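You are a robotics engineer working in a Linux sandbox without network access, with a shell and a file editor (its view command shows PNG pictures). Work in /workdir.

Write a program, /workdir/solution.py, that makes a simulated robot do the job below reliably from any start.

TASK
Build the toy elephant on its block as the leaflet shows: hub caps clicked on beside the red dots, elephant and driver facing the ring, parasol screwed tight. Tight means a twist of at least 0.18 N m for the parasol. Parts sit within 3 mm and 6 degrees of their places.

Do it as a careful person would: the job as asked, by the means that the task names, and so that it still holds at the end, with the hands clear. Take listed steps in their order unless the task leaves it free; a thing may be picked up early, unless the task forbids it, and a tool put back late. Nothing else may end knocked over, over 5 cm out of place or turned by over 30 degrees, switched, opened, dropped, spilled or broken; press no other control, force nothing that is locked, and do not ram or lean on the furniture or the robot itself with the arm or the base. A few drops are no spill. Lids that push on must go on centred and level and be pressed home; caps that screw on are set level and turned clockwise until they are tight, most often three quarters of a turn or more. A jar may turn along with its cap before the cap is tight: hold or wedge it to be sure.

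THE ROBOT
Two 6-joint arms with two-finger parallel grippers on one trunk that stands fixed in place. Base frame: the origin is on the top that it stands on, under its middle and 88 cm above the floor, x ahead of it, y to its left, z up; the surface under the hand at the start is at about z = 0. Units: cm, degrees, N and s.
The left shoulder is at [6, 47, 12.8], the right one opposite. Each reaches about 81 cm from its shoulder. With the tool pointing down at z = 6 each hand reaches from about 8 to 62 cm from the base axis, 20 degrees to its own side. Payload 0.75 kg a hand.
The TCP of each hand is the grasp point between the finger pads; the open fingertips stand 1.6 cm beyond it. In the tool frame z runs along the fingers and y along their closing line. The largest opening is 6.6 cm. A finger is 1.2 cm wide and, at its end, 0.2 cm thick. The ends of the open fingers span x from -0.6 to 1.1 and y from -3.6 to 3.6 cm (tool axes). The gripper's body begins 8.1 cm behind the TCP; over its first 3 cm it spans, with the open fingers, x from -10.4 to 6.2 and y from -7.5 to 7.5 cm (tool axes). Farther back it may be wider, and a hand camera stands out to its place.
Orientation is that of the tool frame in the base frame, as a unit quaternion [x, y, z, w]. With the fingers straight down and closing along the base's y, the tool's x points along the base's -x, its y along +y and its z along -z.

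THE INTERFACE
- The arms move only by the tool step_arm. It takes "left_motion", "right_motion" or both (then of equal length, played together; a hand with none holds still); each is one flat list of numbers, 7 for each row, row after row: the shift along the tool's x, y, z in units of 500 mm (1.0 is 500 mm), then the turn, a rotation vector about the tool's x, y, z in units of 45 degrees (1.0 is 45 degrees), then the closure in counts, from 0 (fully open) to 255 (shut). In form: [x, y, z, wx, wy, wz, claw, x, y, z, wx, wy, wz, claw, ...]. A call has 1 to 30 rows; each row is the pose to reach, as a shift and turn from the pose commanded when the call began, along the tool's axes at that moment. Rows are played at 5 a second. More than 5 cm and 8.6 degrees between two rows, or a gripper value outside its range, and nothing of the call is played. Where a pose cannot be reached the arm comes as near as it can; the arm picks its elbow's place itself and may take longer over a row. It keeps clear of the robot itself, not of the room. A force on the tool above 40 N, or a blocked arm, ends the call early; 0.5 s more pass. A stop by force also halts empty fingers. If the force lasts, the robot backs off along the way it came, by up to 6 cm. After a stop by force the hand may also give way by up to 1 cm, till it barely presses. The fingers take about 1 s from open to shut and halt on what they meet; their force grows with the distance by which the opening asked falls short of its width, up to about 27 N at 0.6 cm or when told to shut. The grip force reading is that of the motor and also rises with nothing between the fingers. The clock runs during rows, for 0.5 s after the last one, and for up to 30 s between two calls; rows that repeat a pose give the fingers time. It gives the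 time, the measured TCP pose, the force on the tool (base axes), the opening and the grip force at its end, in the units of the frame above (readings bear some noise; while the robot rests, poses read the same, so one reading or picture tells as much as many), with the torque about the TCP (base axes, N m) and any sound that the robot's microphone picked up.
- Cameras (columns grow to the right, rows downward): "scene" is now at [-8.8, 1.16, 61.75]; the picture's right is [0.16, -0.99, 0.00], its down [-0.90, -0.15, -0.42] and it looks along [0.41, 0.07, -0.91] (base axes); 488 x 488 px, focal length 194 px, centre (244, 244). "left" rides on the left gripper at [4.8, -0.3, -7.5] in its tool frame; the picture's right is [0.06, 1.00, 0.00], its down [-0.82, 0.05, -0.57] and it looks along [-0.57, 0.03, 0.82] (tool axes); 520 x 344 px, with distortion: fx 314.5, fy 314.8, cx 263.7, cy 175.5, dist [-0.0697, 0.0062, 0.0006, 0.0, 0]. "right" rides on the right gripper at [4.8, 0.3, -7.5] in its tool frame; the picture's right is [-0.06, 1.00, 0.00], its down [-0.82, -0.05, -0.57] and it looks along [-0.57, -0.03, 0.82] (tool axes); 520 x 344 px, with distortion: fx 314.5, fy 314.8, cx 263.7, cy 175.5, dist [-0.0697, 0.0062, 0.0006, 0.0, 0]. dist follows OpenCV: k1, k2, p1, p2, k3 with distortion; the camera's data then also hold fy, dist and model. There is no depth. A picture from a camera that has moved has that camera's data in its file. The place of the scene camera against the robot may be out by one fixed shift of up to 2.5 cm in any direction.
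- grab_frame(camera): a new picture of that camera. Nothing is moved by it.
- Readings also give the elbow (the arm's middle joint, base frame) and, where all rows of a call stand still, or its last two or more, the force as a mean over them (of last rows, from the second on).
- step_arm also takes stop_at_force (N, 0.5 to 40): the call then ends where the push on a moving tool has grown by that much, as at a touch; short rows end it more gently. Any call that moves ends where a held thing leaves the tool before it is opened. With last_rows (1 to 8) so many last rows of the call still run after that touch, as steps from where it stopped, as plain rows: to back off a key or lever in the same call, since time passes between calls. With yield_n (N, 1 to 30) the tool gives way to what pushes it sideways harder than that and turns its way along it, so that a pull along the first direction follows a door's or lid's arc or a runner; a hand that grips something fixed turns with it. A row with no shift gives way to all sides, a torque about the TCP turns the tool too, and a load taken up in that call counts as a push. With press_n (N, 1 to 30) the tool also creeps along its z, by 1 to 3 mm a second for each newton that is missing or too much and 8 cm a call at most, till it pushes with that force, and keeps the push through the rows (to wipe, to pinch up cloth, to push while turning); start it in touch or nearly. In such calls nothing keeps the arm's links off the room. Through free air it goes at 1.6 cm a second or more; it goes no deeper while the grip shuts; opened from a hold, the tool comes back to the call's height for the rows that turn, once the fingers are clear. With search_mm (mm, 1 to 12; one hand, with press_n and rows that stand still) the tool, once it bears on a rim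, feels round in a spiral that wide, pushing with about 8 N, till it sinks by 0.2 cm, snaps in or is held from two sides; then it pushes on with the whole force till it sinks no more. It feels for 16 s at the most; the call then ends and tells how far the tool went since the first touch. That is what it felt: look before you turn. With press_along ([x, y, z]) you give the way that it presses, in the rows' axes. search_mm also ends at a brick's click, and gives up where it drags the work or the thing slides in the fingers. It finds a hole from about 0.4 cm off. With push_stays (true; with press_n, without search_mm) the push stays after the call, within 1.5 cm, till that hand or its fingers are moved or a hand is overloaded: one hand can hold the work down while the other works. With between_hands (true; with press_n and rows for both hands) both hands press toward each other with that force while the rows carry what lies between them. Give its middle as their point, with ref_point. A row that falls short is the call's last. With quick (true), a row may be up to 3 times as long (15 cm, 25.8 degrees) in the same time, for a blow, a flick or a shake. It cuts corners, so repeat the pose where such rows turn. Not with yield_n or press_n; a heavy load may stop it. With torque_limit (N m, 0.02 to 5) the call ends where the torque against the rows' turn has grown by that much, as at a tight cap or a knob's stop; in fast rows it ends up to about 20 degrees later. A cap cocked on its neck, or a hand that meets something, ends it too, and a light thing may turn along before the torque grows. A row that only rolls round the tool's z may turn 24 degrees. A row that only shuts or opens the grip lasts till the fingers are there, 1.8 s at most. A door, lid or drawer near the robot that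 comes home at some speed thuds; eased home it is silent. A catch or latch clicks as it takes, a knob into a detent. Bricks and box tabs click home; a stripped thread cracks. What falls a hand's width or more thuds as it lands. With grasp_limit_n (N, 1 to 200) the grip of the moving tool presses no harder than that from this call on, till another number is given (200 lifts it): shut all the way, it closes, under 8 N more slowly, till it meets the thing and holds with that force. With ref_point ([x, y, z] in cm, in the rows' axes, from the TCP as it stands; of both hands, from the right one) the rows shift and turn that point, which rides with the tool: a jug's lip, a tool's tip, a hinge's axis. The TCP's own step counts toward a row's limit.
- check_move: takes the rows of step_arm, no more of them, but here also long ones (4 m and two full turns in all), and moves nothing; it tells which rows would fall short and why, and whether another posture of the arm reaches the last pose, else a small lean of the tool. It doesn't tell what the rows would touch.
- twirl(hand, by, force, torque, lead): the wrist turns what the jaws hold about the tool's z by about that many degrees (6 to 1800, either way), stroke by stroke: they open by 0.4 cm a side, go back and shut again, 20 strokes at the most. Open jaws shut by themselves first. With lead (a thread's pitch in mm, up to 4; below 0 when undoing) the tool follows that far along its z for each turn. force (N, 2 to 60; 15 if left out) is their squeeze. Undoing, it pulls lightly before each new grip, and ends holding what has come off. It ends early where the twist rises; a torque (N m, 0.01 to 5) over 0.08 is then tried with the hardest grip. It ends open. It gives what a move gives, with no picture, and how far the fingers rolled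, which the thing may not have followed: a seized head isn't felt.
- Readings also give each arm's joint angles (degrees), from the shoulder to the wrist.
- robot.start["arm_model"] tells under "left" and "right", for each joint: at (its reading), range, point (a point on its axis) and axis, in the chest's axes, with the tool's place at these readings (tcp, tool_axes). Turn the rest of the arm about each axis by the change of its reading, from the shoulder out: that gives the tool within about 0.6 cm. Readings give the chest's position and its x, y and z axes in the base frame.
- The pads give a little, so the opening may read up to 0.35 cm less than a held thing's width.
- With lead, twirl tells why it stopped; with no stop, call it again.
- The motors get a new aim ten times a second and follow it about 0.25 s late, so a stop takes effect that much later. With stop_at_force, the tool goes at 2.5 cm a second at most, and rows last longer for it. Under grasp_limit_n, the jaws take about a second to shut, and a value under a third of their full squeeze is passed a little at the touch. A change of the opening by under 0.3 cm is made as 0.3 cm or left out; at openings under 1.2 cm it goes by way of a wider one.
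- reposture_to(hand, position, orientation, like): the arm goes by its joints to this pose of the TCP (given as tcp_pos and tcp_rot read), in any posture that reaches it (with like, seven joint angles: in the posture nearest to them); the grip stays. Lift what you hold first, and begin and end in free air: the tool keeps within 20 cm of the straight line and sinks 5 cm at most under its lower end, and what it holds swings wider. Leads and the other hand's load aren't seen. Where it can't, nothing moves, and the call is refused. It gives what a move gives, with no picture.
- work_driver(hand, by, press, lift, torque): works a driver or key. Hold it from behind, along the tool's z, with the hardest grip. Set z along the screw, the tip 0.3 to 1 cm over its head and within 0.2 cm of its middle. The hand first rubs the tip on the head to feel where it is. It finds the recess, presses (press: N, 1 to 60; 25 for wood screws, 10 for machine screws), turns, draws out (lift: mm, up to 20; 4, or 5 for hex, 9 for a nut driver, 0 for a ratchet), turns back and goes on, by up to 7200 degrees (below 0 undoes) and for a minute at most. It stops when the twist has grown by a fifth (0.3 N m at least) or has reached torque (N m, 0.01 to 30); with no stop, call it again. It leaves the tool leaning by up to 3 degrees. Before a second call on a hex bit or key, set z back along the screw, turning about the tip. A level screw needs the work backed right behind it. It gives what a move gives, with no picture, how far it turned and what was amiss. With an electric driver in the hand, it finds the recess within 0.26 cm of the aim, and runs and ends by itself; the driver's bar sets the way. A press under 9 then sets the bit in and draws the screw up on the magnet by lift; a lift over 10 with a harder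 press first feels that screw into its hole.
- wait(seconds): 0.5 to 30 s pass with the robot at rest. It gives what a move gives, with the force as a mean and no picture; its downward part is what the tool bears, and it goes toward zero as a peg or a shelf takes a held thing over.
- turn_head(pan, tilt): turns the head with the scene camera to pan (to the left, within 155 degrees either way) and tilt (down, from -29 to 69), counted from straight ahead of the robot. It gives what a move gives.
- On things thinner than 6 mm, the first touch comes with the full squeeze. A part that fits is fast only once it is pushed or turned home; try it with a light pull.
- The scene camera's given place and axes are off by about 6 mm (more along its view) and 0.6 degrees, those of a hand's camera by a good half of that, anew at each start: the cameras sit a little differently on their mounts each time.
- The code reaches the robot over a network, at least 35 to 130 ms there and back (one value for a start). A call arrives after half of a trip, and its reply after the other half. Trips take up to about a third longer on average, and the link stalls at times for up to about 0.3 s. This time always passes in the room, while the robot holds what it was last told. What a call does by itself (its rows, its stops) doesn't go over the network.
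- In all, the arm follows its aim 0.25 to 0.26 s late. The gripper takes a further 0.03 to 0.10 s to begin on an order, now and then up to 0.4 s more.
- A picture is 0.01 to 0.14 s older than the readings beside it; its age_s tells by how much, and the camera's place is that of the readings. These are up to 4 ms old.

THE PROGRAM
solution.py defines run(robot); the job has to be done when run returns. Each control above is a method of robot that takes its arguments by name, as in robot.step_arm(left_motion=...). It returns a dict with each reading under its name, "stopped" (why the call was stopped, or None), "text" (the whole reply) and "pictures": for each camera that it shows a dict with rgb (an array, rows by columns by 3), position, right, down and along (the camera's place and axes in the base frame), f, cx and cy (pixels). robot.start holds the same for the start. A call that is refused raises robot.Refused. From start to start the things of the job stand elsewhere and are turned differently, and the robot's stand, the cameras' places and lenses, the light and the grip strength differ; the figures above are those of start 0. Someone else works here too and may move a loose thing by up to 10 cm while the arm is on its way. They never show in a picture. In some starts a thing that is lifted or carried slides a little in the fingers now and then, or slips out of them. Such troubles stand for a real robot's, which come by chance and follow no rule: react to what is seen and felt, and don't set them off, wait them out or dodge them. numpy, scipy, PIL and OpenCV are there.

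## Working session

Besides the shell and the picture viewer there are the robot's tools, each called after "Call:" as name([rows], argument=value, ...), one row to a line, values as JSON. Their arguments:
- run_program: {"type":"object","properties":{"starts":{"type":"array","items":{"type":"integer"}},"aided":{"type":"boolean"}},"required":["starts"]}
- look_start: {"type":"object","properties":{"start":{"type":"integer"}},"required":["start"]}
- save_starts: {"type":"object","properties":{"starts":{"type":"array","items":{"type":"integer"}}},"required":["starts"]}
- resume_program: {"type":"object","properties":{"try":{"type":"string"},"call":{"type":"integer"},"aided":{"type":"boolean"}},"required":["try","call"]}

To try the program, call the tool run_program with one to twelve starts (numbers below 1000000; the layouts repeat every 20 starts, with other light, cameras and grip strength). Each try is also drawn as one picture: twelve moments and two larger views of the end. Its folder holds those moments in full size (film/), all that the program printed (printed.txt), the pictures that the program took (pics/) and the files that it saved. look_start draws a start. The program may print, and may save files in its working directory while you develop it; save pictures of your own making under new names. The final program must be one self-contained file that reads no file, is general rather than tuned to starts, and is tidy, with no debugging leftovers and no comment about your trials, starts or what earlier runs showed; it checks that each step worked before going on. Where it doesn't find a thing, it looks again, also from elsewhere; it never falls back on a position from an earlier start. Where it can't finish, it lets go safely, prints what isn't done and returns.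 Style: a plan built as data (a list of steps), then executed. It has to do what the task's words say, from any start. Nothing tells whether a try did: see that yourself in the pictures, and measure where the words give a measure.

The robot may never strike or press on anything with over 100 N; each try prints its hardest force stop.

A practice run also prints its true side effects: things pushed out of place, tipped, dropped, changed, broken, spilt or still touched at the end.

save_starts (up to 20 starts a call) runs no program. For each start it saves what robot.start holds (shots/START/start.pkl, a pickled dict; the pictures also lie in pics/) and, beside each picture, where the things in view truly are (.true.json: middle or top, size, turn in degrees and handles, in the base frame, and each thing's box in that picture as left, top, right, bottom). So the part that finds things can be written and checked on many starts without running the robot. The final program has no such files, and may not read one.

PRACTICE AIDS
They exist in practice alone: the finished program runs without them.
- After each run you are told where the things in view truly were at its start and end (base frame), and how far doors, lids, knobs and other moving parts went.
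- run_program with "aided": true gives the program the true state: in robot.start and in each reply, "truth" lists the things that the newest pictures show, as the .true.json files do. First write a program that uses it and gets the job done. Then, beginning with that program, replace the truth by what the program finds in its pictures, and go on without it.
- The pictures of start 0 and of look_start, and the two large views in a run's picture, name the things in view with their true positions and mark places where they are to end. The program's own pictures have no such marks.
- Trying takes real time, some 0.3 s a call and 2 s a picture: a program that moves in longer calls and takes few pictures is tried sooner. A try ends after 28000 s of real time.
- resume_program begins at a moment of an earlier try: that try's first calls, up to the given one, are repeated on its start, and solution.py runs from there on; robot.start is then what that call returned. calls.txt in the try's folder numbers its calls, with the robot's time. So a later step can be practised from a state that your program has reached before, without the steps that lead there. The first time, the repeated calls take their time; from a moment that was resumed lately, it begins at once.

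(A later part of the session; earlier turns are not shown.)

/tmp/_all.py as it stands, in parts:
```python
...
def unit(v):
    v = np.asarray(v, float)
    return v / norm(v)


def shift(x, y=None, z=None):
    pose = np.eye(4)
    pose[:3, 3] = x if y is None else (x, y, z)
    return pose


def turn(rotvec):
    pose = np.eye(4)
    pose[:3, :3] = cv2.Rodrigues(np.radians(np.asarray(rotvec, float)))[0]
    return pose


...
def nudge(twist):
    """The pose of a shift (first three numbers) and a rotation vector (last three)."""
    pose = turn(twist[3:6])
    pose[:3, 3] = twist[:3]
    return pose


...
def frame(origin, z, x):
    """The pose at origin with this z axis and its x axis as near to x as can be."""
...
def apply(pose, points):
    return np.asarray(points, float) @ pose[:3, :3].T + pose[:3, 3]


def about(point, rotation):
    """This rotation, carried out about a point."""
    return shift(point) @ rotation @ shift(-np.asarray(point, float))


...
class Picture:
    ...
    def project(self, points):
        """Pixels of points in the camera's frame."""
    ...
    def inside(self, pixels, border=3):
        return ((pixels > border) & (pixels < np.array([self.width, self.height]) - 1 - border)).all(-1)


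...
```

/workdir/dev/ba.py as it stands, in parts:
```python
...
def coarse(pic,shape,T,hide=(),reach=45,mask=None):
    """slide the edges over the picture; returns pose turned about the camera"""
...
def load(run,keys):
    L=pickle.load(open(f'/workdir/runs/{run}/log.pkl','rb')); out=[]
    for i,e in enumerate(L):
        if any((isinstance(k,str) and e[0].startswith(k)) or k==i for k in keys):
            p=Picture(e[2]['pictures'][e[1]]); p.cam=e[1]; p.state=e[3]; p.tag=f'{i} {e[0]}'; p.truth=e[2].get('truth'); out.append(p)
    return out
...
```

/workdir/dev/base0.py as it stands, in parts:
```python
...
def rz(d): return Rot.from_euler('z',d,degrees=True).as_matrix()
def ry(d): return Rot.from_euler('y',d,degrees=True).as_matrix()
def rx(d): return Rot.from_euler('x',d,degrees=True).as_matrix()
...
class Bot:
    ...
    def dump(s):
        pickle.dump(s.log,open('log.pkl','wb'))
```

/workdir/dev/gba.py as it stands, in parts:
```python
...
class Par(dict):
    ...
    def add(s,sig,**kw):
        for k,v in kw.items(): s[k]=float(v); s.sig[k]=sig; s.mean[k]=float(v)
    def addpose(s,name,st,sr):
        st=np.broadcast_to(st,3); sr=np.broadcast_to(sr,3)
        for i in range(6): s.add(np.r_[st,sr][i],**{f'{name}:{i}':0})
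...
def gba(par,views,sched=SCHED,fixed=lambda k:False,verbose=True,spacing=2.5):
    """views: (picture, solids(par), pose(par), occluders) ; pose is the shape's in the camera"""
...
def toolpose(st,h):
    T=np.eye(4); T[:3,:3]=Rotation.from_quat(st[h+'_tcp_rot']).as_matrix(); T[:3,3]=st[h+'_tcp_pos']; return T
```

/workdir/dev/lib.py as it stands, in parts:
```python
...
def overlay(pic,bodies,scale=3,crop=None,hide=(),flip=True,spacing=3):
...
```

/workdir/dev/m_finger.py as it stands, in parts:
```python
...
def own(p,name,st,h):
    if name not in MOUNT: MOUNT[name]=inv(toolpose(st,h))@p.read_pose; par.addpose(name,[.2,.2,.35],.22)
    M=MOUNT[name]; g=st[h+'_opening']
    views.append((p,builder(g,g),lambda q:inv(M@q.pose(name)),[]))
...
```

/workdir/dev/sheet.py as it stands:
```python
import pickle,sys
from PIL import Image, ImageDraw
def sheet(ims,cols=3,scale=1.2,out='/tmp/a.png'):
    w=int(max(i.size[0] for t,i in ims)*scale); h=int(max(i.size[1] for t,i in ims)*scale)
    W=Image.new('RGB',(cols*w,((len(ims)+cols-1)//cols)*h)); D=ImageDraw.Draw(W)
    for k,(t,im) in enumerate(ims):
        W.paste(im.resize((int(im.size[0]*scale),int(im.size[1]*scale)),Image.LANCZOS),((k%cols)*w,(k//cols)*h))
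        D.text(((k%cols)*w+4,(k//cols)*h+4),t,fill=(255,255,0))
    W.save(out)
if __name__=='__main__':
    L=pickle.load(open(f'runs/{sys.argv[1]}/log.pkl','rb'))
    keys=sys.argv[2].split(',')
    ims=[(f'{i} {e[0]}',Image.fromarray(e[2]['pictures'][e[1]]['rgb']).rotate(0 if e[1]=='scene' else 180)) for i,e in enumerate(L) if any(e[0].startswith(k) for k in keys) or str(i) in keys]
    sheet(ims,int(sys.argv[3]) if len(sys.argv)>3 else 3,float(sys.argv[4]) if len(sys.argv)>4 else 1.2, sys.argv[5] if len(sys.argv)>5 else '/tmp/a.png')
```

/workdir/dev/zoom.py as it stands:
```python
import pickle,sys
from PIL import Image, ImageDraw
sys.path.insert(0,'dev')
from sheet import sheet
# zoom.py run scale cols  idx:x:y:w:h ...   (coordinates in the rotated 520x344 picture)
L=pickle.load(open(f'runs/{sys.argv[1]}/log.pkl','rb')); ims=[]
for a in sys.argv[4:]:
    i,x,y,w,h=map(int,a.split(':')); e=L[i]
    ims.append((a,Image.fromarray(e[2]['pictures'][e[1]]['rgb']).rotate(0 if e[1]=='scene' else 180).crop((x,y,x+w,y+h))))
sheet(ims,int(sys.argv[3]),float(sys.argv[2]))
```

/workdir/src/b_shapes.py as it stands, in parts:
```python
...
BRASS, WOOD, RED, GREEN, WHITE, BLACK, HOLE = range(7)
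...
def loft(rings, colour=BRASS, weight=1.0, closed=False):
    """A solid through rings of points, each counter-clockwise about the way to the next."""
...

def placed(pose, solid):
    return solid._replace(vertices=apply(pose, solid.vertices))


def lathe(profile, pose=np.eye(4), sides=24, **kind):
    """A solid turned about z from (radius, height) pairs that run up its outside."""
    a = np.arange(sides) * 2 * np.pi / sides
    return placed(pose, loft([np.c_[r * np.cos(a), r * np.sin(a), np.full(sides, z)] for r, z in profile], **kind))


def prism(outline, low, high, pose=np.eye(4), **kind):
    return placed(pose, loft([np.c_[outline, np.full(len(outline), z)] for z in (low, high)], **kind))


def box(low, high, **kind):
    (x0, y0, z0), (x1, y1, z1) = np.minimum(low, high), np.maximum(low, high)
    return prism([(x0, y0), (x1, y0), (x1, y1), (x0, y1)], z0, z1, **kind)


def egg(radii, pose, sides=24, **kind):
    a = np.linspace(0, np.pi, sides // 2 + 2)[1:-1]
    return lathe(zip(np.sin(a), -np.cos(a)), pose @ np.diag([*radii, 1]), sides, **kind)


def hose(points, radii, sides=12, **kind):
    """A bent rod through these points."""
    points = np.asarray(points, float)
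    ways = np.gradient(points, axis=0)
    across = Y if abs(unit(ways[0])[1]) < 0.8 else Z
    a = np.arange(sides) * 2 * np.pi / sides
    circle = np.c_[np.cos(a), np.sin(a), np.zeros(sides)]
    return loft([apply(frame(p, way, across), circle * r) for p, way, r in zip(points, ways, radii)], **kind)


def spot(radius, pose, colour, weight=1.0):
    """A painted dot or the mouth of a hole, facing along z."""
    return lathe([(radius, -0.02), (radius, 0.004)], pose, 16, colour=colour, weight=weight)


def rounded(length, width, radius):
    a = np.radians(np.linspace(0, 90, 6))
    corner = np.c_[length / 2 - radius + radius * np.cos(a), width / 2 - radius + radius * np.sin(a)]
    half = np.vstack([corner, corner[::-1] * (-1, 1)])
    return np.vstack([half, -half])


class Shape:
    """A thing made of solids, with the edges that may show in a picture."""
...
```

```bash
cd /workdir; python3 dev/zoom.py 004_start1 3 6 8:210:120:100:130 9:210:120:100:130 11:210:150:100:130 12:210:130:100:130 13:210:130:100:130 14:210:140:100:130 15:210:130:100:130 19:280:110:100:130 19:280:170:100:130 16:270:90:100:130 21:300:215:100:129 16:165:50:100:130 ; cp /tmp/a.png /tmp/b.png; python3 dev/zoom.py 004_start1 3 4 38:150:100:150:110 38:260:100:150:160 38:150:200:150:110 40:110:100:150:160 33:140:150:150:130 33:280:150:150:130 49:210:110:150:130 50:190:110:150:130
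```

```text
(no output)
```

View /tmp/b.png

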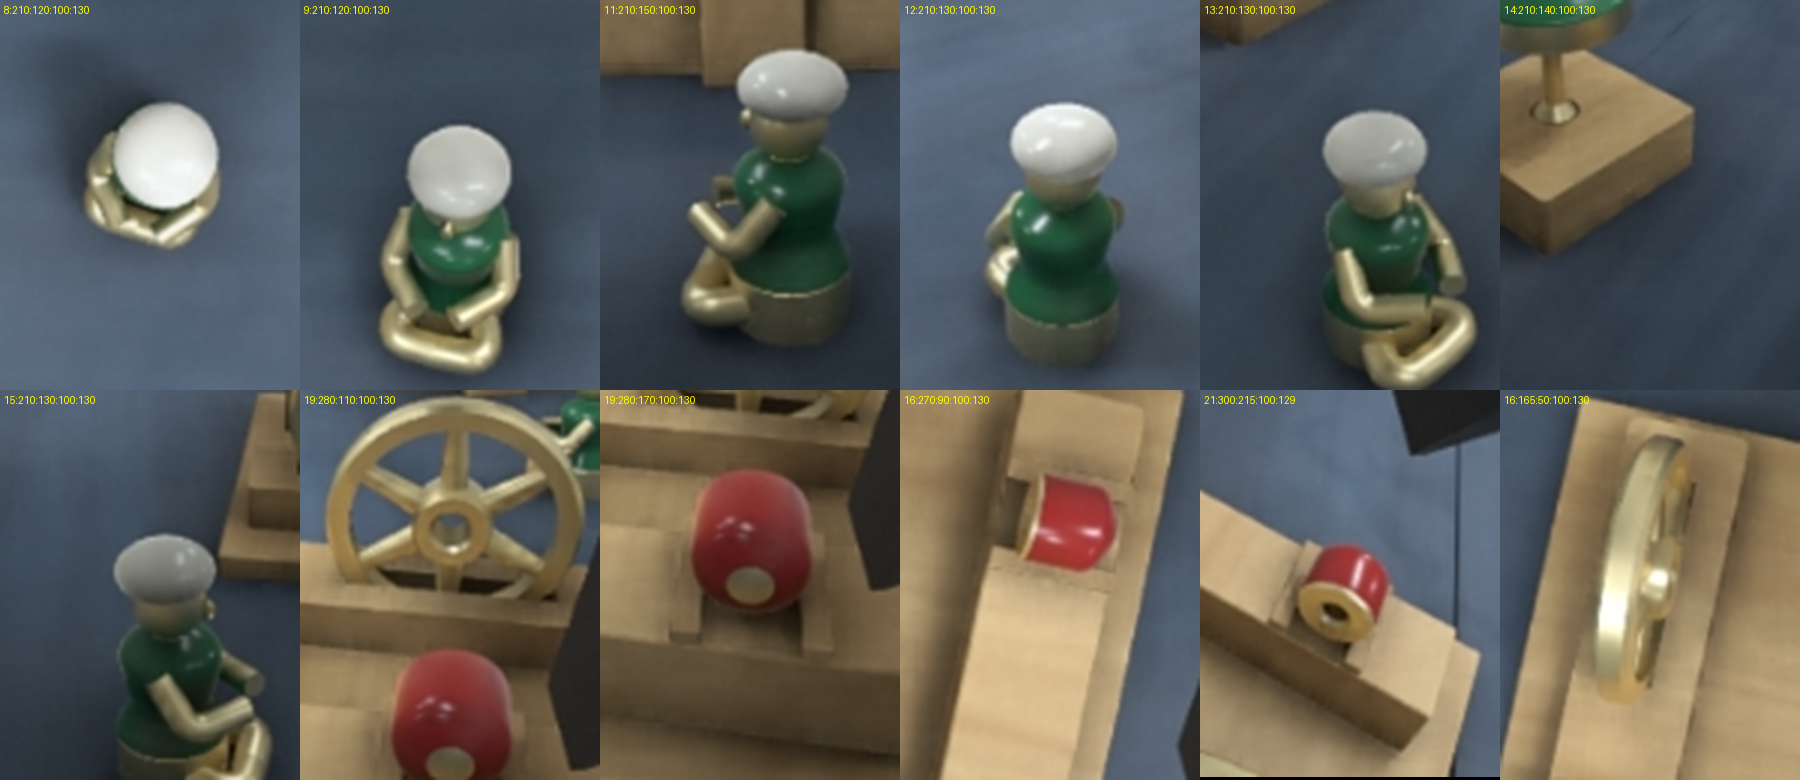

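View /tmp/a.png

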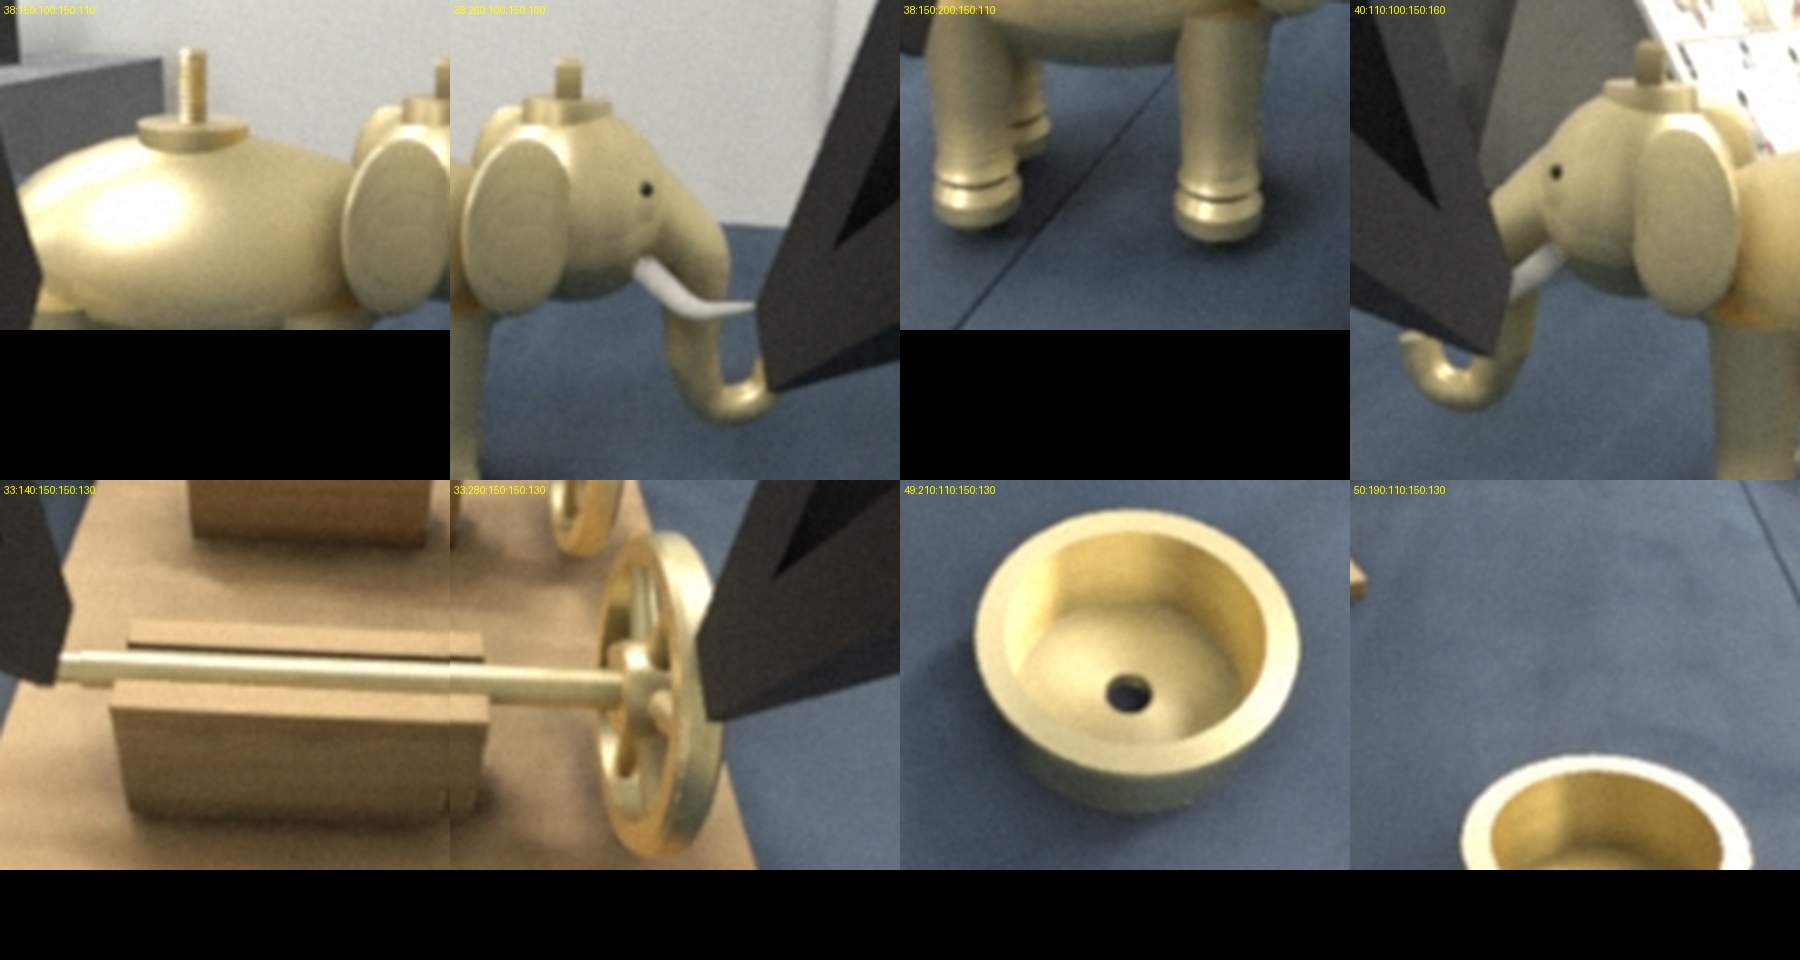

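```bash
cd /workdir; cat > src/c_kinematics.py <<'E'
# ---------------------------------------------------------------- the arms' geometry
# Joint angles are counted about the z, y, y, z, y and z axes of the links.

SIDES = ("left", "right")
SHOULDER = {"left": np.array([6, 47, 12.8]), "right": np.array([6, -47, 12.8])}
JOINT_AXES = (2, 1, 1, 2, 1, 2)
LINKS = np.array([(0, 0, 0), (5.955, 0, 30), (0, 0, 30), (0, 0, 0), (0, 0, 0), (0, 0, 19.98)])
JOINT_RANGE = np.array([(-76.5, 76.5), (-45, 70), (12, 158), (-170, 170), (8, 126), (-175, 175)])


def link_poses(side, joints):
    """The poses at the six joints and at the tool, for one or many sets of joint angles."""
    joints = np.radians(joints)
    pose, poses = shift(SHOULDER[side]), []
    for k, axis in enumerate(JOINT_AXES):
        spin = np.tile(np.eye(4), joints.shape[:-1] + (1, 1))
        a, b = (axis + 1) % 3, (axis + 2) % 3
        spin[..., a, a] = spin[..., b, b] = np.cos(joints[..., k])
        spin[..., b, a] = np.sin(joints[..., k])
        spin[..., a, b] = -spin[..., b, a]
        poses.append(pose @ spin)
        pose = poses[-1] @ shift(LINKS[k])
    return poses + [pose]


def tool_pose(side, joints):
    return link_poses(side, joints)[-1]


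def joints_for(side, pose):
    """The elbow-up joint angles for one or many tool poses; NaN beyond the arm's reach."""
    x, y, z = np.moveaxis(pose[..., :3, 3] - pose[..., :3, 2] * LINKS[5, 2] - SHOULDER[side], -1, 0)
    upper, lower, crook = norm(LINKS[1]), LINKS[2, 2], np.arctan2(LINKS[1, 0], LINKS[1, 2])
    cosine = (x * x + y * y + z * z - upper ** 2 - lower ** 2) / (2 * upper * lower)
    bend = np.arccos(np.where(abs(cosine) <= 1, cosine, np.nan))
    lean = np.arctan2(np.hypot(x, y), z) - np.arctan2(lower * np.sin(bend), upper + lower * cosine) - crook
    arm = np.degrees(np.stack([np.arctan2(y, x), lean, bend + crook, 0 * x, 0 * x, 0 * x], -1))
    wrist = np.swapaxes(tool_pose(side, arm), -1, -2)[..., :3, :3] @ pose[..., :3, :3]
    arm[..., 3] = np.degrees(np.arctan2(wrist[..., 1, 2], wrist[..., 0, 2]))
    arm[..., 4] = np.degrees(np.arccos(np.clip(wrist[..., 2, 2], -1, 1)))
    arm[..., 5] = np.degrees(np.arctan2(wrist[..., 2, 1], -wrist[..., 2, 0]))
    return arm


def joint_room(joints):
    """How far the joints are from the nearest end of their ranges."""
    return np.nan_to_num(np.minimum(joints - JOINT_RANGE[:, 0], JOINT_RANGE[:, 1] - joints).min(-1), nan=-99)


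def jacobian(side, joints):
    """The tool's shift and turn, along its own axes, for a degree of each joint."""
    *links, tool = link_poses(side, joints)
    axes = np.array([link[:3, axis] for link, axis in zip(links, JOINT_AXES)])
    arms = tool[:3, 3] - np.array([link[:3, 3] for link in links])
    return np.hstack([np.radians(np.cross(axes, arms)) @ tool[:3, :3], axes @ tool[:3, :3]]).T


def adjoint(pose):
    """Carries a small shift and turn from a pose's own axes to those that the pose is given in."""
    matrix = np.zeros((6, 6))
    matrix[:3, :3] = matrix[3:, 3:] = pose[:3, :3]
    matrix[:3, 3:] = np.radians(np.cross(pose[:3, 3], pose[:3, :3].T).T)
    return matrix


E
cat > src/c_models.py <<'E'
# ---------------------------------------------------------------- the things' shapes


def finger_solids(opening):
    """Both fingers in the tool's frame. Each is a loop; a row holds x, z and thickness outside, then inside."""
    loop = np.array([(-0.15, 1.60, 0.16, 0.20, -0.17, 0.55), (0.85, 1.59, 0.17, 0.22, -0.17, 0.55),
                     (1.91, -3.88, 2.08, 1.02, -4.34, 1.68), (2.74, -4.75, 1.95, 1.91, -5.28, 1.71),
                     (2.75, -5.28, 1.92, 1.93, -5.44, 1.74), (2.41, -5.75, 1.89, 1.80, -5.58, 1.90),
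                     (-2.80, -5.75, 1.93, -1.78, -5.55, 1.69), (-2.18, -3.88, 1.98, -1.12, -3.75, 1.67),
                     (-1.72, -2.65, 1.63, -0.94, -3.28, 1.56)])
    x, z = loop[:, [3, 3, 0, 0]], loop[:, [4, 4, 1, 1]]
    y = opening / 2 - 0.014 + 0.105 * (1.6 - z) + loop[:, [5, 5, 2, 2]] * (0, 1, 1, 0)
    rings = np.stack([x, y, z], -1)
    return [loft(half, BLACK, closed=True) for half in (rings, rings[:, ::-1] * (1, -1, 1))]


def cart_solids():
    """From the middle of the deck's top; x points away from the ring, y away from the red dots."""
    solids = [prism(rounded(14.0, 6.36, 0.8), -0.65, 0),
              ring(0.795, 0.125, shift(-7.76, 0, -0.24))]
    solids += [spot(0.35, shift(x, y, 0), HOLE) for x in (-2.3, 2.7) for y in (-1.345, 1.345)]
    for x in (-4.4, 4.4):
        solids += [spot(0.385, shift(x, -2.565, 0), RED),
                   lathe([(0.68, -3.18), (0.68, 3.18)], shift(x, 0, -1.4) @ rx(90))]
        solids += [spot(0.38, shift(x, 3.18 * end, -1.4) @ rx(-90 * end), HOLE) for end in (1, -1)]
    return solids


def stand_solids():
    """The block that the cart rests on, in the frame of a cart that lies squarely on it."""
    return [box((-3.48, -3.345, -5.65), (3.48, 3.345, -0.67), colour=WOOD),
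            *(box((-1.075, 3.345 * side, -5.65), (1.075, 4.025 * side, -0.23), colour=WOOD) for side in (1, -1))]


def wheel_solids():
    """From the hub's middle, with z along the bore."""
    spokes = [hose([(0.6 * c, 0.6 * s, 0), (2 * c, 2 * s, 0)], (0.2, 0.2), 4, weight=0) for c, s in circle(6)]
    return [lathe([(1.98, -0.28), (2.4, -0.28), (2.4, 0.28), (1.98, 0.28)], sides=36, closed=True),
            lathe([(0.36, -0.5), (0.65, -0.5), (0.65, 0.5), (0.36, 0.5)], closed=True)]


def axle_solids():
    """From the middle of its wheel, with z toward the tip."""
    return [lathe([(1.98, -0.28), (2.4, -0.28), (2.4, 0.28), (1.98, 0.28)], sides=36, closed=True),
            lathe([(0.65, -0.51), (0.65, 0.49)]),
            lathe([(0.3, 0.49), (0.3, 7.9), (0.26, 7.97), (0.26, 8.75), (0.2, 8.9)], sides=16)]


def cap_solids():
    """From the middle of its mouth, with z toward the closed end."""
    return [lathe([(0.79, 0), (0.79, 0.12)]),
            lathe([(0.8, 0.12), (0.8, 1.05), (0.68, 1.33), (0.33, 1.6)], colour=RED),
            spot(0.31, rx(180), HOLE), spot(0.3, shift(0, 0, 1.6), BRASS)]


def rest_solids():
    """The axle rest; the axles' tips point along x."""
    solids = [box((-6.0, -6.5, 0), (6.0, 6.5, 0.55), colour=WOOD)]
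    for y in (-3.4, 3.4):
        solids += [box((-1.5, y + 0.36 * side, 0.55), (3.5, y + 0.85 * side, 3.2), colour=WOOD) for side in (1, -1)]
    return solids


def rack_solids():
    """The wheel rack; x points from the caps to the wheels."""
    return [box((-5.5, -7.0, 0), (5.5, 7.0, 0.55), colour=WOOD),
            box((2.4, -6.5, 0.55), (4.6, 6.5, 1.6), colour=WOOD),
            box((-4.0, -6.4, 0.55), (-1.6, 6.4, 2.2), colour=WOOD)]


def holder_solids():
    """The parasol's block."""
    return [box((-3.0, -3.0, 0), (3.0, 3.0, 2.0), colour=WOOD), spot(0.7, shift(0, 0, 2.0), HOLE)]


def elephant_solids():
    """From the soles' level under the post; x points to the tail."""
    solids = [egg((2.3, 2.15, 4.4), shift(0.01, 0, 5.7) @ ry(90), 32),
              egg((1.8, 1.65, 1.95), shift(-4.7, 0, 6.6) @ ry(90)),
              lathe([(1.0, 7.6), (1.0, 8.1)]), lathe([(0.28, 8.1), (0.28, 9.45)], sides=12),
              lathe([(0.8, 8.0), (0.8, 8.6)], shift(-4.8, 0, 0)),
              box((-4.8 - 0.25, -0.25, 8.6), (-4.8 + 0.25, 0.25, 9.3)),
              hose([(-5.9, 0, 6.5), (-6.9, 0, 5.3), (-7.0, 0, 3.9), (-7.3, 0, 2.5), (-8.2, 0, 2.1), (-9.0, 0, 2.7),
                    (-9.1, 0, 3.3)], (0.95, 0.72, 0.56, 0.46, 0.38, 0.34, 0.3)),
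              hose([(4.2, 0, 6.2), (4.9, 0, 5.2), (5.0, 0, 3.2)], (0.16, 0.17, 0.22), 8, weight=0.5)]
    for side in (1, -1):
        solids += [egg((1.6, 1.1, 0.2), shift(-3.7, 2.1 * side, 6.4) @ rz(25.0 * side) @ ry(90) @ rx(90), weight=0.5),
                   hose([(-5.95, 0.85 * side, 5.4), (-6.8, 1.12 * side, 4.7), (-7.8, 1.15 * side, 4.75)],
                        (0.26, 0.21, 0.06), 8, colour=WHITE, weight=0.5)]
        for x in (-2.5, 2.5):
            solids += [lathe([(0.83, 0), (0.83, 0.35), (0.7, 0.75), (0.78, 0.9), (0.69, 1.3), (0.76, 3.0), (0.92, 4.6)],
                             shift(x, 1.35 * side, 0), 16),
                       lathe([(0.24, -0.5), (0.29, -0.4), (0.29, 0)], shift(x, 1.35 * side, 0), 12)]
    return solids


def saddle_solids():
    """From the lower end of its hole; the flaps hang down on either side of x."""
    half = np.array([(2.8, -3.2, 2.58, -3.2), (2.8, -1.2, 2.58, -1.3), (1.4, 0.25, 1.3, 0)])
    rings = [[(-2.0, y, z), (2.0, y, z), (2.0, v, w), (-2.0, v, w)]
             for y, z, v, w in np.vstack([half, half[::-1] * (-1, 1, -1, 1)])]
    return [loft(np.array(rings)[:, ::-1], RED), spot(0.38, shift(0, 0, 0.25), HOLE)]


def seat_solids():
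    """From the middle of its underside."""
    return [lathe([(0.35, 0), (1.85, 0), (1.85, 1.7), (2.05, 1.75), (2.05, 2.0), (1.62, 2.0), (1.62, 0.25),
                   (0.35, 0.25)], sides=36, closed=True)]


def driver_solids():
    """From the middle of its underside; it faces along -x."""
    return [lathe([(0.8, 0), (0.8, 0.85)]),
            lathe([(0.79, 0.85), (0.58, 1.5), (0.68, 2.1), (0.69, 2.35), (0.5, 2.62), (0.28, 2.75)], colour=GREEN),
            egg((0.48, 0.48, 0.47), shift(0, 0, 3.15), 16),
            egg((0.66, 0.66, 0.38), shift(0, 0, 3.58), colour=WHITE),
            hose([(-0.5, -0.7, 0.4), (-1.2, -0.62, 0.45), (-1.35, -0.3, 0.46), (-1.35, 0.3, 0.46), (-1.2, 0.62, 0.45),
                  (-0.5, 0.7, 0.4)], (0.25, 0.3, 0.29, 0.29, 0.3, 0.25), 8),
            hose([(-0.11, -0.72, 2.3), (-0.6, -0.86, 1.7), (-1.25, -0.4, 2.0)], (0.18, 0.19, 0.17), 8),
            hose([(-0.11, 0.72, 2.3), (-0.61, 0.87, 1.71), (-1.26, 0.31, 1.72)], (0.18, 0.19, 0.17), 8)]


def parasol_solids():
    """From the mouth of its sleeve."""
    return [lathe([(0.6, 0), (0.6, 1.4), (0.28, 1.8), (0.28, 4.5)], sides=16),
            lathe([(2.3, 4.2), (2.3, 5.1)], sides=36),
            lathe([(2.35, 5.1), (2.0, 5.55), (1.3, 6.0), (0.35, 6.3)], sides=36, colour=GREEN),
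            lathe([(0.2, 6.3), (0.3, 6.9), (0.03, 7.5)], sides=12)]


E
python3 - <<'E'
s=open('/workdir/src/b_shapes.py').read()
s=s.replace('''def placed(pose''','''def circle(count):
    a = np.arange(count) * 2 * np.pi / count
    return np.c_[np.cos(a), np.sin(a)]


def placed(pose''')
s=s.replace('''    a = np.arange(sides) * 2 * np.pi / sides
    return placed(pose, loft([np.c_[r * np.cos(a), r * np.sin(a), np.full(sides, z)] for r, z in profile], **kind))
''','''    return placed(pose, loft([np.c_[r * circle(sides), np.full(sides, z)] for r, z in profile], **kind))


def ring(radius, thickness, pose):
    return lathe(circle(10) * thickness + (radius, 0), pose, closed=True)
''')
s=s.replace('''    a = np.arange(sides) * 2 * np.pi / sides
    circle = np.c_[np.cos(a), np.sin(a), np.zeros(sides)]
    return loft([apply(frame(p, way, across), circle * r) for p, way, r in zip(points, ways, radii)], **kind)''','''    across = np.linalg.svd(points - points[0])[2][-1]
    section = np.c_[circle(sides), np.zeros(sides)]
    return loft([apply(frame(p, way, across), section * r) for p, way, r in zip(points, ways, radii)], **kind)''').replace("    across = Y if abs(unit(ways[0])[1]) < 0.8 else Z\n","")
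s=s.replace("    across = np.linalg.svd(points - points[0])[2][-1]\n","    across = unit(np.cross(ways[0], ways[-1]))\n")
open('/workdir/src/b_shapes.py','w').write(s)
s=open('/workdir/src/c_models.py').read()
s=s.replace("    spokes = [hose([(0.6 * c, 0.6 * s, 0), (2 * c, 2 * s, 0)], (0.2, 0.2), 4, weight=0) for c, s in circle(6)]\n","")
open('/workdir/src/c_models.py','w').write(s)
E
cat > dev/tune.py <<'E'
"""fit the float literals of the shape functions in src/c_models.py to calibrated pictures"""
from gba import *
import re,ast
SRC='/workdir/src/c_models.py'
LIT=re.compile(r'(?<![\w.])(?<!weight=)\d+\.\d+')
par=Par(); CODE={}
def tunable(name,sig=0.2):
    text=open(SRC).read(); m=re.search(r'def %s_solids\(\):\n.*?\n\n\n'%name,text,re.S); body=m.group(0); CODE[name]=body
    def sub(k):
        v=float(k.group(0)); key=f'{name}_{v}'
        if key not in par: par.add(sig*(20 if v>20 else 1),**{key:v})
        return f'p["{key}"]'
    d={}; exec(LIT.sub(sub,body).replace('():','(p):',1),globals(),d); return d[name+'_solids']
def writeback(names):
    text=open(SRC).read()
    for name in names:
        used={}
        def sub(k):
            key=f'{name}_{float(k.group(0))}'
            if key not in used:
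                v=round(abs(par[key]),2)
                while v in used.values(): v=round(v+0.001,3)
                used[key]=v
                if par[key]<0: print('negative',key,par[key])
            return repr(float(used[key]))
        text=text.replace(CODE[name],LIT.sub(sub,CODE[name]))
    open(SRC,'w').write(text)
def report(name): print(name,' '.join(f'{k.split("_")[1]}>{par[k]:.2f}' for k in par if k.startswith(name+'_')))
NOM={h:nudge(np.array([4.77,0.29*s,-7.46,0,0,0])) for h,s in(('left',-1),('right',1))}
def prep(p,key):
    """key names the start; gives the picture a function for its true pose"""
    h=p.cam; k=key+h
    if k+'m:0' not in par:
        par.addpose(k+'m',[.2,.2,.35],.22); par.addpose(k+'o',1.0,2.5); prep.nom[k]=inv(toolpose(p.state,h))@p.read_pose
    M=prep.nom[k]; p.q=joints_for(h,p.read_pose@inv(M)); j=f'j{id(p)}'; par.addpose(j,.02,.07)
    p.mount=lambda r:M@r.pose(k+'m')
    p.campose=lambda r:tool_pose(h,p.q+[r[f'{k}o:{i}'] for i in range(6)])@r.pose(j)@p.mount(r)
    p.fingers=Shape(*finger_solids(p.state[h+'_opening'])); p.key=k
prep.nom={}
E
cat > dev/fit1.py <<'E'
from tune import *
from scipy.optimize import least_squares
names='cart stand wheel axle cap rest rack holder elephant saddle seat driver parasol'.split()
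F={n:tunable(n) for n in names}
pics=load('004_start1',['']); [prep(p,'1') for p in pics]
W={}
def thing(key,shape,T,st=(.1,.1,.02),sr=(.01,.01,1)): par.addpose(key,st,sr); W[key]=(shape,T)
thing('cart','cart',shift(22.65,3,5.65)); thing('stand','stand',shift(22.65,3,5.65))
thing('rest','rest',shift(26.6,16.8,0)@rz(-59)); thing('rack','rack',shift(13.9,-18.4,0)@rz(78)); thing('holder','holder',shift(32,-18.6,0)@rz(-104))
rod=dict(st=(.05,.1,.2),sr=(1,1,.001))
for k,c in enumerate(([23.8,14.8,3],[29.6,18.4,3])):
    d=apply(rz(-59),X); thing(f'axle{k}','axle',frame(c-4.2*d,d,Z),**rod)
for k,c in enumerate(([11,-14.7,3],[17.7,-16.1,3])): thing(f'wheel{k}','wheel',frame(c,apply(rz(78),X),Z),**rod)
for k,c in enumerate(([9.8,-20.8,3],[16.4,-22.2,3])):
    d=apply(rz(79),X); thing(f'cap{k}','cap',frame(c+.8*d,-d,Z),**rod)
thing('elephant','elephant',shift(36.1,36,0.5)@rz(193)@shift(2.1,0,0),(.3,.1,.001)); thing('saddle','saddle',shift(21.3,33.7,3.2)@rz(-83),(.1,.1,.1))
thing('seat','seat',shift(12.2,30.2,0),sr=.001); thing('driver','driver',shift(22.7,-8.4,0)@rz(-17)@shift(.4,0,0),(.2,.1,.001),(.01,.01,.3)); thing('parasol','parasol',shift(32,-18.6,.6),(.1,.1,.001),(1,1,.001))
def world(k,r): return W[k][1]@r.pose(k)
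def mkviews(pics,keys,maxd=32,fingers=False):
    V=[]; SH={n:Shape(*F[n](par)) for n in names}
    for p in pics:
        C=inv(p.campose(par)); near=[k for k in W if (lambda c:c[2]>2 and norm(c)<maxd and p.inside(p.project(c),-60))((C@world(k,par))[:3,3])]
        for k in near:
            if k in keys or W[k][0] in keys:
                hide=lambda r,p=p,k=k,near=near:[(p.fingers,inv(p.mount(r)))]+[(SH[W[o][0]],inv(p.campose(r))@world(o,r)) for o in near if o!=k]
                V.append((p,F[W[k][0]],lambda r,p=p,k=k:inv(p.campose(r))@world(k,r),hide)); p.near=near
        if fingers: V.append((p,lambda r,p=p:p.fingers.solids,lambda r,p=p:inv(p.mount(r)),[]))
    return V
def view_all(idx,scale=1,cols=3,crop=None,first=None,out='/tmp/a.png'):
    SH={n:Shape(*F[n](par)) for n in names}; ims=[]
    for i in idx:
        p=pics[i]; C=inv(p.campose(par)); ks=sorted(W,key=lambda k:k!=first)
        ims.append((p.tag,overlay(p,[(SH[W[k][0]],C@world(k,par)) for k in ks if norm((C@world(k,par))[:3,3])<35],scale,crop,hide=[(p.fingers,inv(p.mount(par)))])))
    sheet(ims,cols,1,out)
def save(): pickle.dump({k:v for k,v in par.items() if ':' in k and k[0]!='j'},open('/workdir/dev/fit1.pkl','wb'))
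def restore(): par.update(pickle.load(open('/workdir/dev/fit1.pkl','rb')))
posesonly=lambda k:':' not in k
if __name__=='__main__':
    gba(par,mkviews(pics[:2]+pics[28:30],[],fingers=True),((30,12),(20,8),(12,4),(6,2),(3,1),(2,.6)),verbose=False)
    obs=[]
    for p in pics:
        k=dict(cart='cart',rack='rack',axles='rest',elephant='elephant',saddle='saddle',seat='seat',driver='driver',parasol='parasol')[p.tag.split()[1]]
        T=inv(p.campose(par))@world(k,par); sh=Shape(*F[W[k][0]](par))
        if not p.inside(p.project(T[:3,3])): continue
        T2,sc=max((coarse(p,sh,about(T[:3,3],turn(unit(T[:3,3])*a))@T,[(p.fingers,inv(p.mount(par)))]) for a in(-6,-3,0,3,6)),key=lambda r:r[1])
        obs.append((p,k,p.project(T2[:3,3])))
    ks=[k for k in par if k[:-2] in('1lefto','1righto')]
    def res(x):
        par.update(zip(ks,x)); return np.r_[np.concatenate([p.project((inv(p.campose(par))@world(k,par))[:3,3])-u for p,k,u in obs]),x]
    s=least_squares(res,np.zeros(12),loss='cauchy',f_scale=3); print(s.x,np.round(s.fun[:-12]))
    V=mkviews(pics,['cart','stand','saddle','seat','holder'])
    gba(par,V,((8,3),(6,2),(4,1.5),(3,1)),fixed=posesonly,spacing=5); save()
    view_all([3,9,16,19,25,28,33,38,44])
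E
time python3 dev/fit1.py
```

```text
[-0.29  0.38 -0.62 -0.95  1.75 -1.93  1.2   1.18 -0.94  0.55  2.44  1.23] [  1.  -1.   1.  -0.   2.  -3.  -0.  -0.  -0.   0.   0.  -1.   0.  -0.   2.   1.  -2.   2.  -1.   0.   1.   1.  -1.   1.  -0.   2.   0.   2.  -1.   1.  -1.   1.   3.   5.  -1.
  -3.  -2.   4.  -9.   3.   6.  -3.   3.  -2.  -0.  -0.   8.  -3.   2. -13.  -1. -15.  -2.  -2.   4.   4.  -2.  -0.  -0.  -1.   2.  -7.   3.  13. -11.   1.  -8.   3.  -2.   0.
   1.  -4.  -2.   1.   1.  13.   8.  15.  16.   8.  -7.  -1.  -7.   1.  -0.   1.   3.   1.   4.   1.   2.  -2.   7.   0.  12.  -3.   3.  -2.  -3.   0.   1.  -0.  -0.  -4.]
 | bloom 0.17
inl [0.84 0.84 0.79 0.83 0.8  0.82 0.78 0.81 0.81 0.76 0.78 0.77 0.79 0.77 0.74 0.83 0.76 0.75 0.73 0.79 0.81 0.84 0.8  0.82 0.81 0.82 0.79 0.79 0.81 0.64 0.71 0.77 0.78 0.71 0.83
 0.81 0.81 0.29 0.58 0.68 0.   0.8  0.79 0.76 0.75 0.7  0.78 0.69 0.   0.78 0.79 0.75 0.74 0.71 0.75 0.79 0.73 0.77 0.79 0.79 0.71 0.45 0.8  0.77 0.72 0.56 0.7  0.57 0.78 0.8
 0.78 0.76 0.77 0.72]
rms [0.49 0.3  0.4  0.38 0.34 0.27 0.49 0.31 0.68 0.59 0.47 0.44 0.48 0.45 0.49 0.48 0.6  0.45 0.49 0.51 0.54 0.25 0.52 0.39 0.4  0.23 0.45 0.39 0.41 0.89 1.04 0.64 0.58 0.48 0.45
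 0.4  0.54 1.72 0.63 0.79 0.   0.57 0.45 0.61 0.59 0.9  0.61 0.69 0.   0.64 0.8  0.6  0.9  0.97 0.69 0.66 0.44 0.67 0.73 0.74 0.64 0.89 0.48 0.82 0.8  0.9  0.76 0.95 0.69 0.47
 0.62 0.55 0.6  0.55]
real	0m11.409s
user	0m11.216s
sys	0m0.256s
```

View /tmp/a.png

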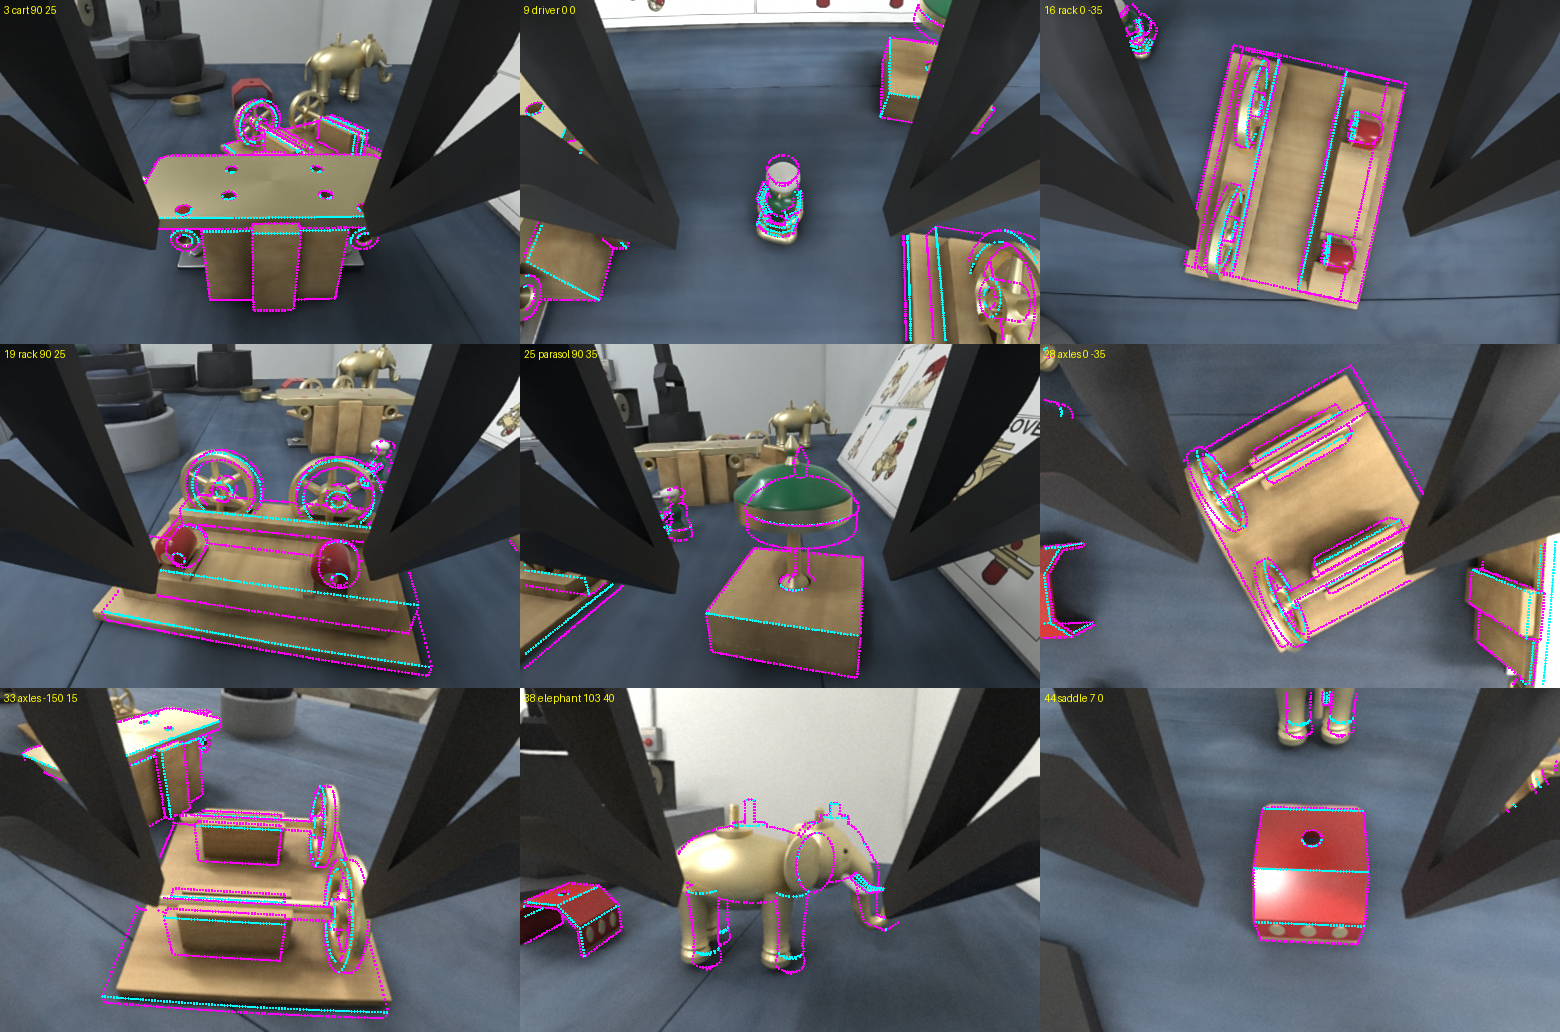

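```bash
cd /workdir; cat > /tmp/t.py <<'E'
import sys; sys.path.insert(0,'dev')
from fit1 import *
restore()
par['elephant:0']=0.7; par.mean['elephant:0']=0.7
FV=mkviews(pics[:2]+pics[28:30],[],fingers=True)
V=mkviews(pics,names,maxd=28)+FV
gba(par,V,((20,8),(16,6),(12,4),(10,3)),fixed=posesonly,spacing=6,verbose=False)
st=gba(par,V,((10,3),(8,2.5),(6,2),(4,1.5),(3,1)),spacing=4,verbose=False); save()
print([round(par[k],2) for k in par if k[:-2] in('1lefto','1righto','1leftm','1rightm')])
for n in names: report(n)
view_all([3,9,16,19,25,28,33,38,49])
pickle.dump({k:v for k,v in par.items() if ':' not in k},open('/tmp/shape.pkl','wb'))
E
time python3 /tmp/t.py
```

```text
[np.float64(0.21), np.float64(0.31), np.float64(0.12), np.float64(-0.18), np.float64(0.09), np.float64(0.16), np.float64(0.1), np.float64(0.28), np.float64(-0.45), np.float64(-0.84), np.float64(1.92), np.float64(-1.83), np.float64(0.17), np.float64(-0.16), np.float64(-0.13), np.float64(0.2), np.float64(0.03), np.float64(0.08), np.float64(0.77), np.float64(0.24), np.float64(0.04), np.float64(-0.08), np.float64(2.39), np.float64(0.78)]
cart 14.0>14.05 6.36>6.45 0.8>0.85 0.65>0.67 0.795>0.79 0.125>0.00 7.76>7.90 0.24>0.16 0.35>0.35 2.3>2.33 2.7>2.71 1.345>1.36 4.4>4.43 0.385>0.39 2.565>2.61 0.68>0.72 3.18>3.19 1.4>1.35 0.38>0.35
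stand 3.48>3.49 3.345>3.38 5.65>5.61 0.67>0.62 1.075>1.09 4.025>4.06 0.23>0.20
wheel 1.98>1.96 0.28>0.26 2.4>2.38 0.36>0.40 0.5>0.48 0.65>0.71
axle 1.98>1.99 0.28>0.28 2.4>2.34 0.65>0.69 0.51>0.51 0.49>0.49 0.3>0.25 7.9>8.10 0.26>0.19 7.97>7.97 8.75>8.73 0.2>0.15 8.9>8.81
cap 0.79>0.79 0.12>0.00 0.8>0.78 1.05>1.13 0.68>0.64 1.33>1.26 0.33>0.26 1.6>1.48 0.31>0.25 0.3>0.30
rest 6.0>6.00 6.5>6.52 0.55>0.49 3.4>3.41 1.5>1.51 0.36>0.21 3.5>3.48 0.85>0.89 3.2>3.11
rack 5.5>5.48 7.0>7.00 0.55>0.55 2.4>1.83 6.5>6.45 4.6>4.18 1.6>2.02 4.0>4.38 6.4>6.41 2.2>2.15
holder 3.0>3.00 2.0>2.01 0.7>0.62
elephant 2.3>2.06 2.15>2.46 4.4>4.29 0.01>0.02 5.7>5.50 1.8>1.66 1.65>1.77 1.95>1.87 4.7>5.07 6.6>6.55 1.0>1.14 7.6>7.82 8.1>7.83 0.28>0.18 9.45>9.25 0.8>0.87 8.0>7.93 8.6>8.40 4.8>4.86 0.25>0.25 9.3>9.08 5.9>6.09 6.5>6.44 6.9>7.44 5.3>5.38 7.0>7.62 3.9>4.01 7.3>7.68 2.5>2.50 8.2>8.47 2.1>2.17 9.0>9.05 2.7>2.44 9.1>9.42 3.3>3.19 0.95>1.04 0.72>0.81 0.56>0.64 0.46>0.37 0.38>0.32 0.34>0.18 0.3>0.36 4.2>4.13 6.2>6.15 4.9>4.85 5.2>5.23 5.0>4.80 3.2>2.88 0.16>0.11 0.17>0.14 0.22>0.25 1.6>1.63 1.1>1.19 0.2>0.20 3.7>3.95 6.4>6.31 25.0>31.38 5.95>6.03 0.85>0.92 5.4>5.46 6.8>6.77 1.12>1.17 7.8>7.60 1.15>1.16 4.75>4.71 0.26>0.27 0.21>0.17 0.06>-0.02 0.83>0.87 0.35>0.46 0.7>0.76 0.75>0.75 0.78>0.85 0.9>0.92 0.69>0.73 1.3>1.22 0.76>0.83 3.0>2.96 0.92>1.03 4.6>4.65 1.35>1.35 0.24>0.26 0.5>0.44 0.29>0.35 0.4>0.38
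saddle 2.8>2.80 3.2>3.09 2.58>2.61 1.2>1.23 1.3>1.02 1.4>1.40 0.25>0.03 2.0>2.01 0.38>0.33
seat 0.35>0.34 1.85>1.70 1.7>1.69 2.05>2.13 1.75>1.91 2.0>1.93 1.62>1.72 0.25>0.04
driver 0.8>0.83 0.85>0.89 0.79>0.82 0.58>0.56 1.5>1.35 0.68>0.74 2.1>2.14 0.69>0.74 2.35>2.26 0.5>0.55 2.62>2.43 0.28>0.35 2.75>2.65 0.48>0.55 0.47>0.41 3.15>3.28 0.66>0.71 0.38>0.40 3.58>3.57 0.7>0.67 0.4>0.36 1.2>1.25 0.62>0.72 0.45>0.55 1.35>1.35 0.3>0.12 0.46>0.43 0.25>0.23 0.29>0.12 0.11>0.20 0.72>0.69 2.3>2.28 0.6>0.77 0.86>0.90 1.7>1.63 1.25>1.22 2.0>1.92 0.18>0.00 0.19>0.01 0.17>-0.01 0.61>0.36 0.87>0.97 1.71>1.71 1.26>1.16 0.31>0.17 1.72>1.72
parasol 0.6>0.64 1.4>1.42 0.28>0.30 1.8>1.78 4.5>4.50 2.3>2.36 4.2>4.81 5.1>4.86 2.35>2.45 2.0>2.40 5.55>5.69 1.3>1.38 6.0>6.55 0.35>0.35 6.3>6.30 0.2>0.14 0.3>0.01 6.9>6.90 0.03>0.00 7.5>7.47
real	0m21.943s
user	0m23.108s
sys	0m0.171s
```

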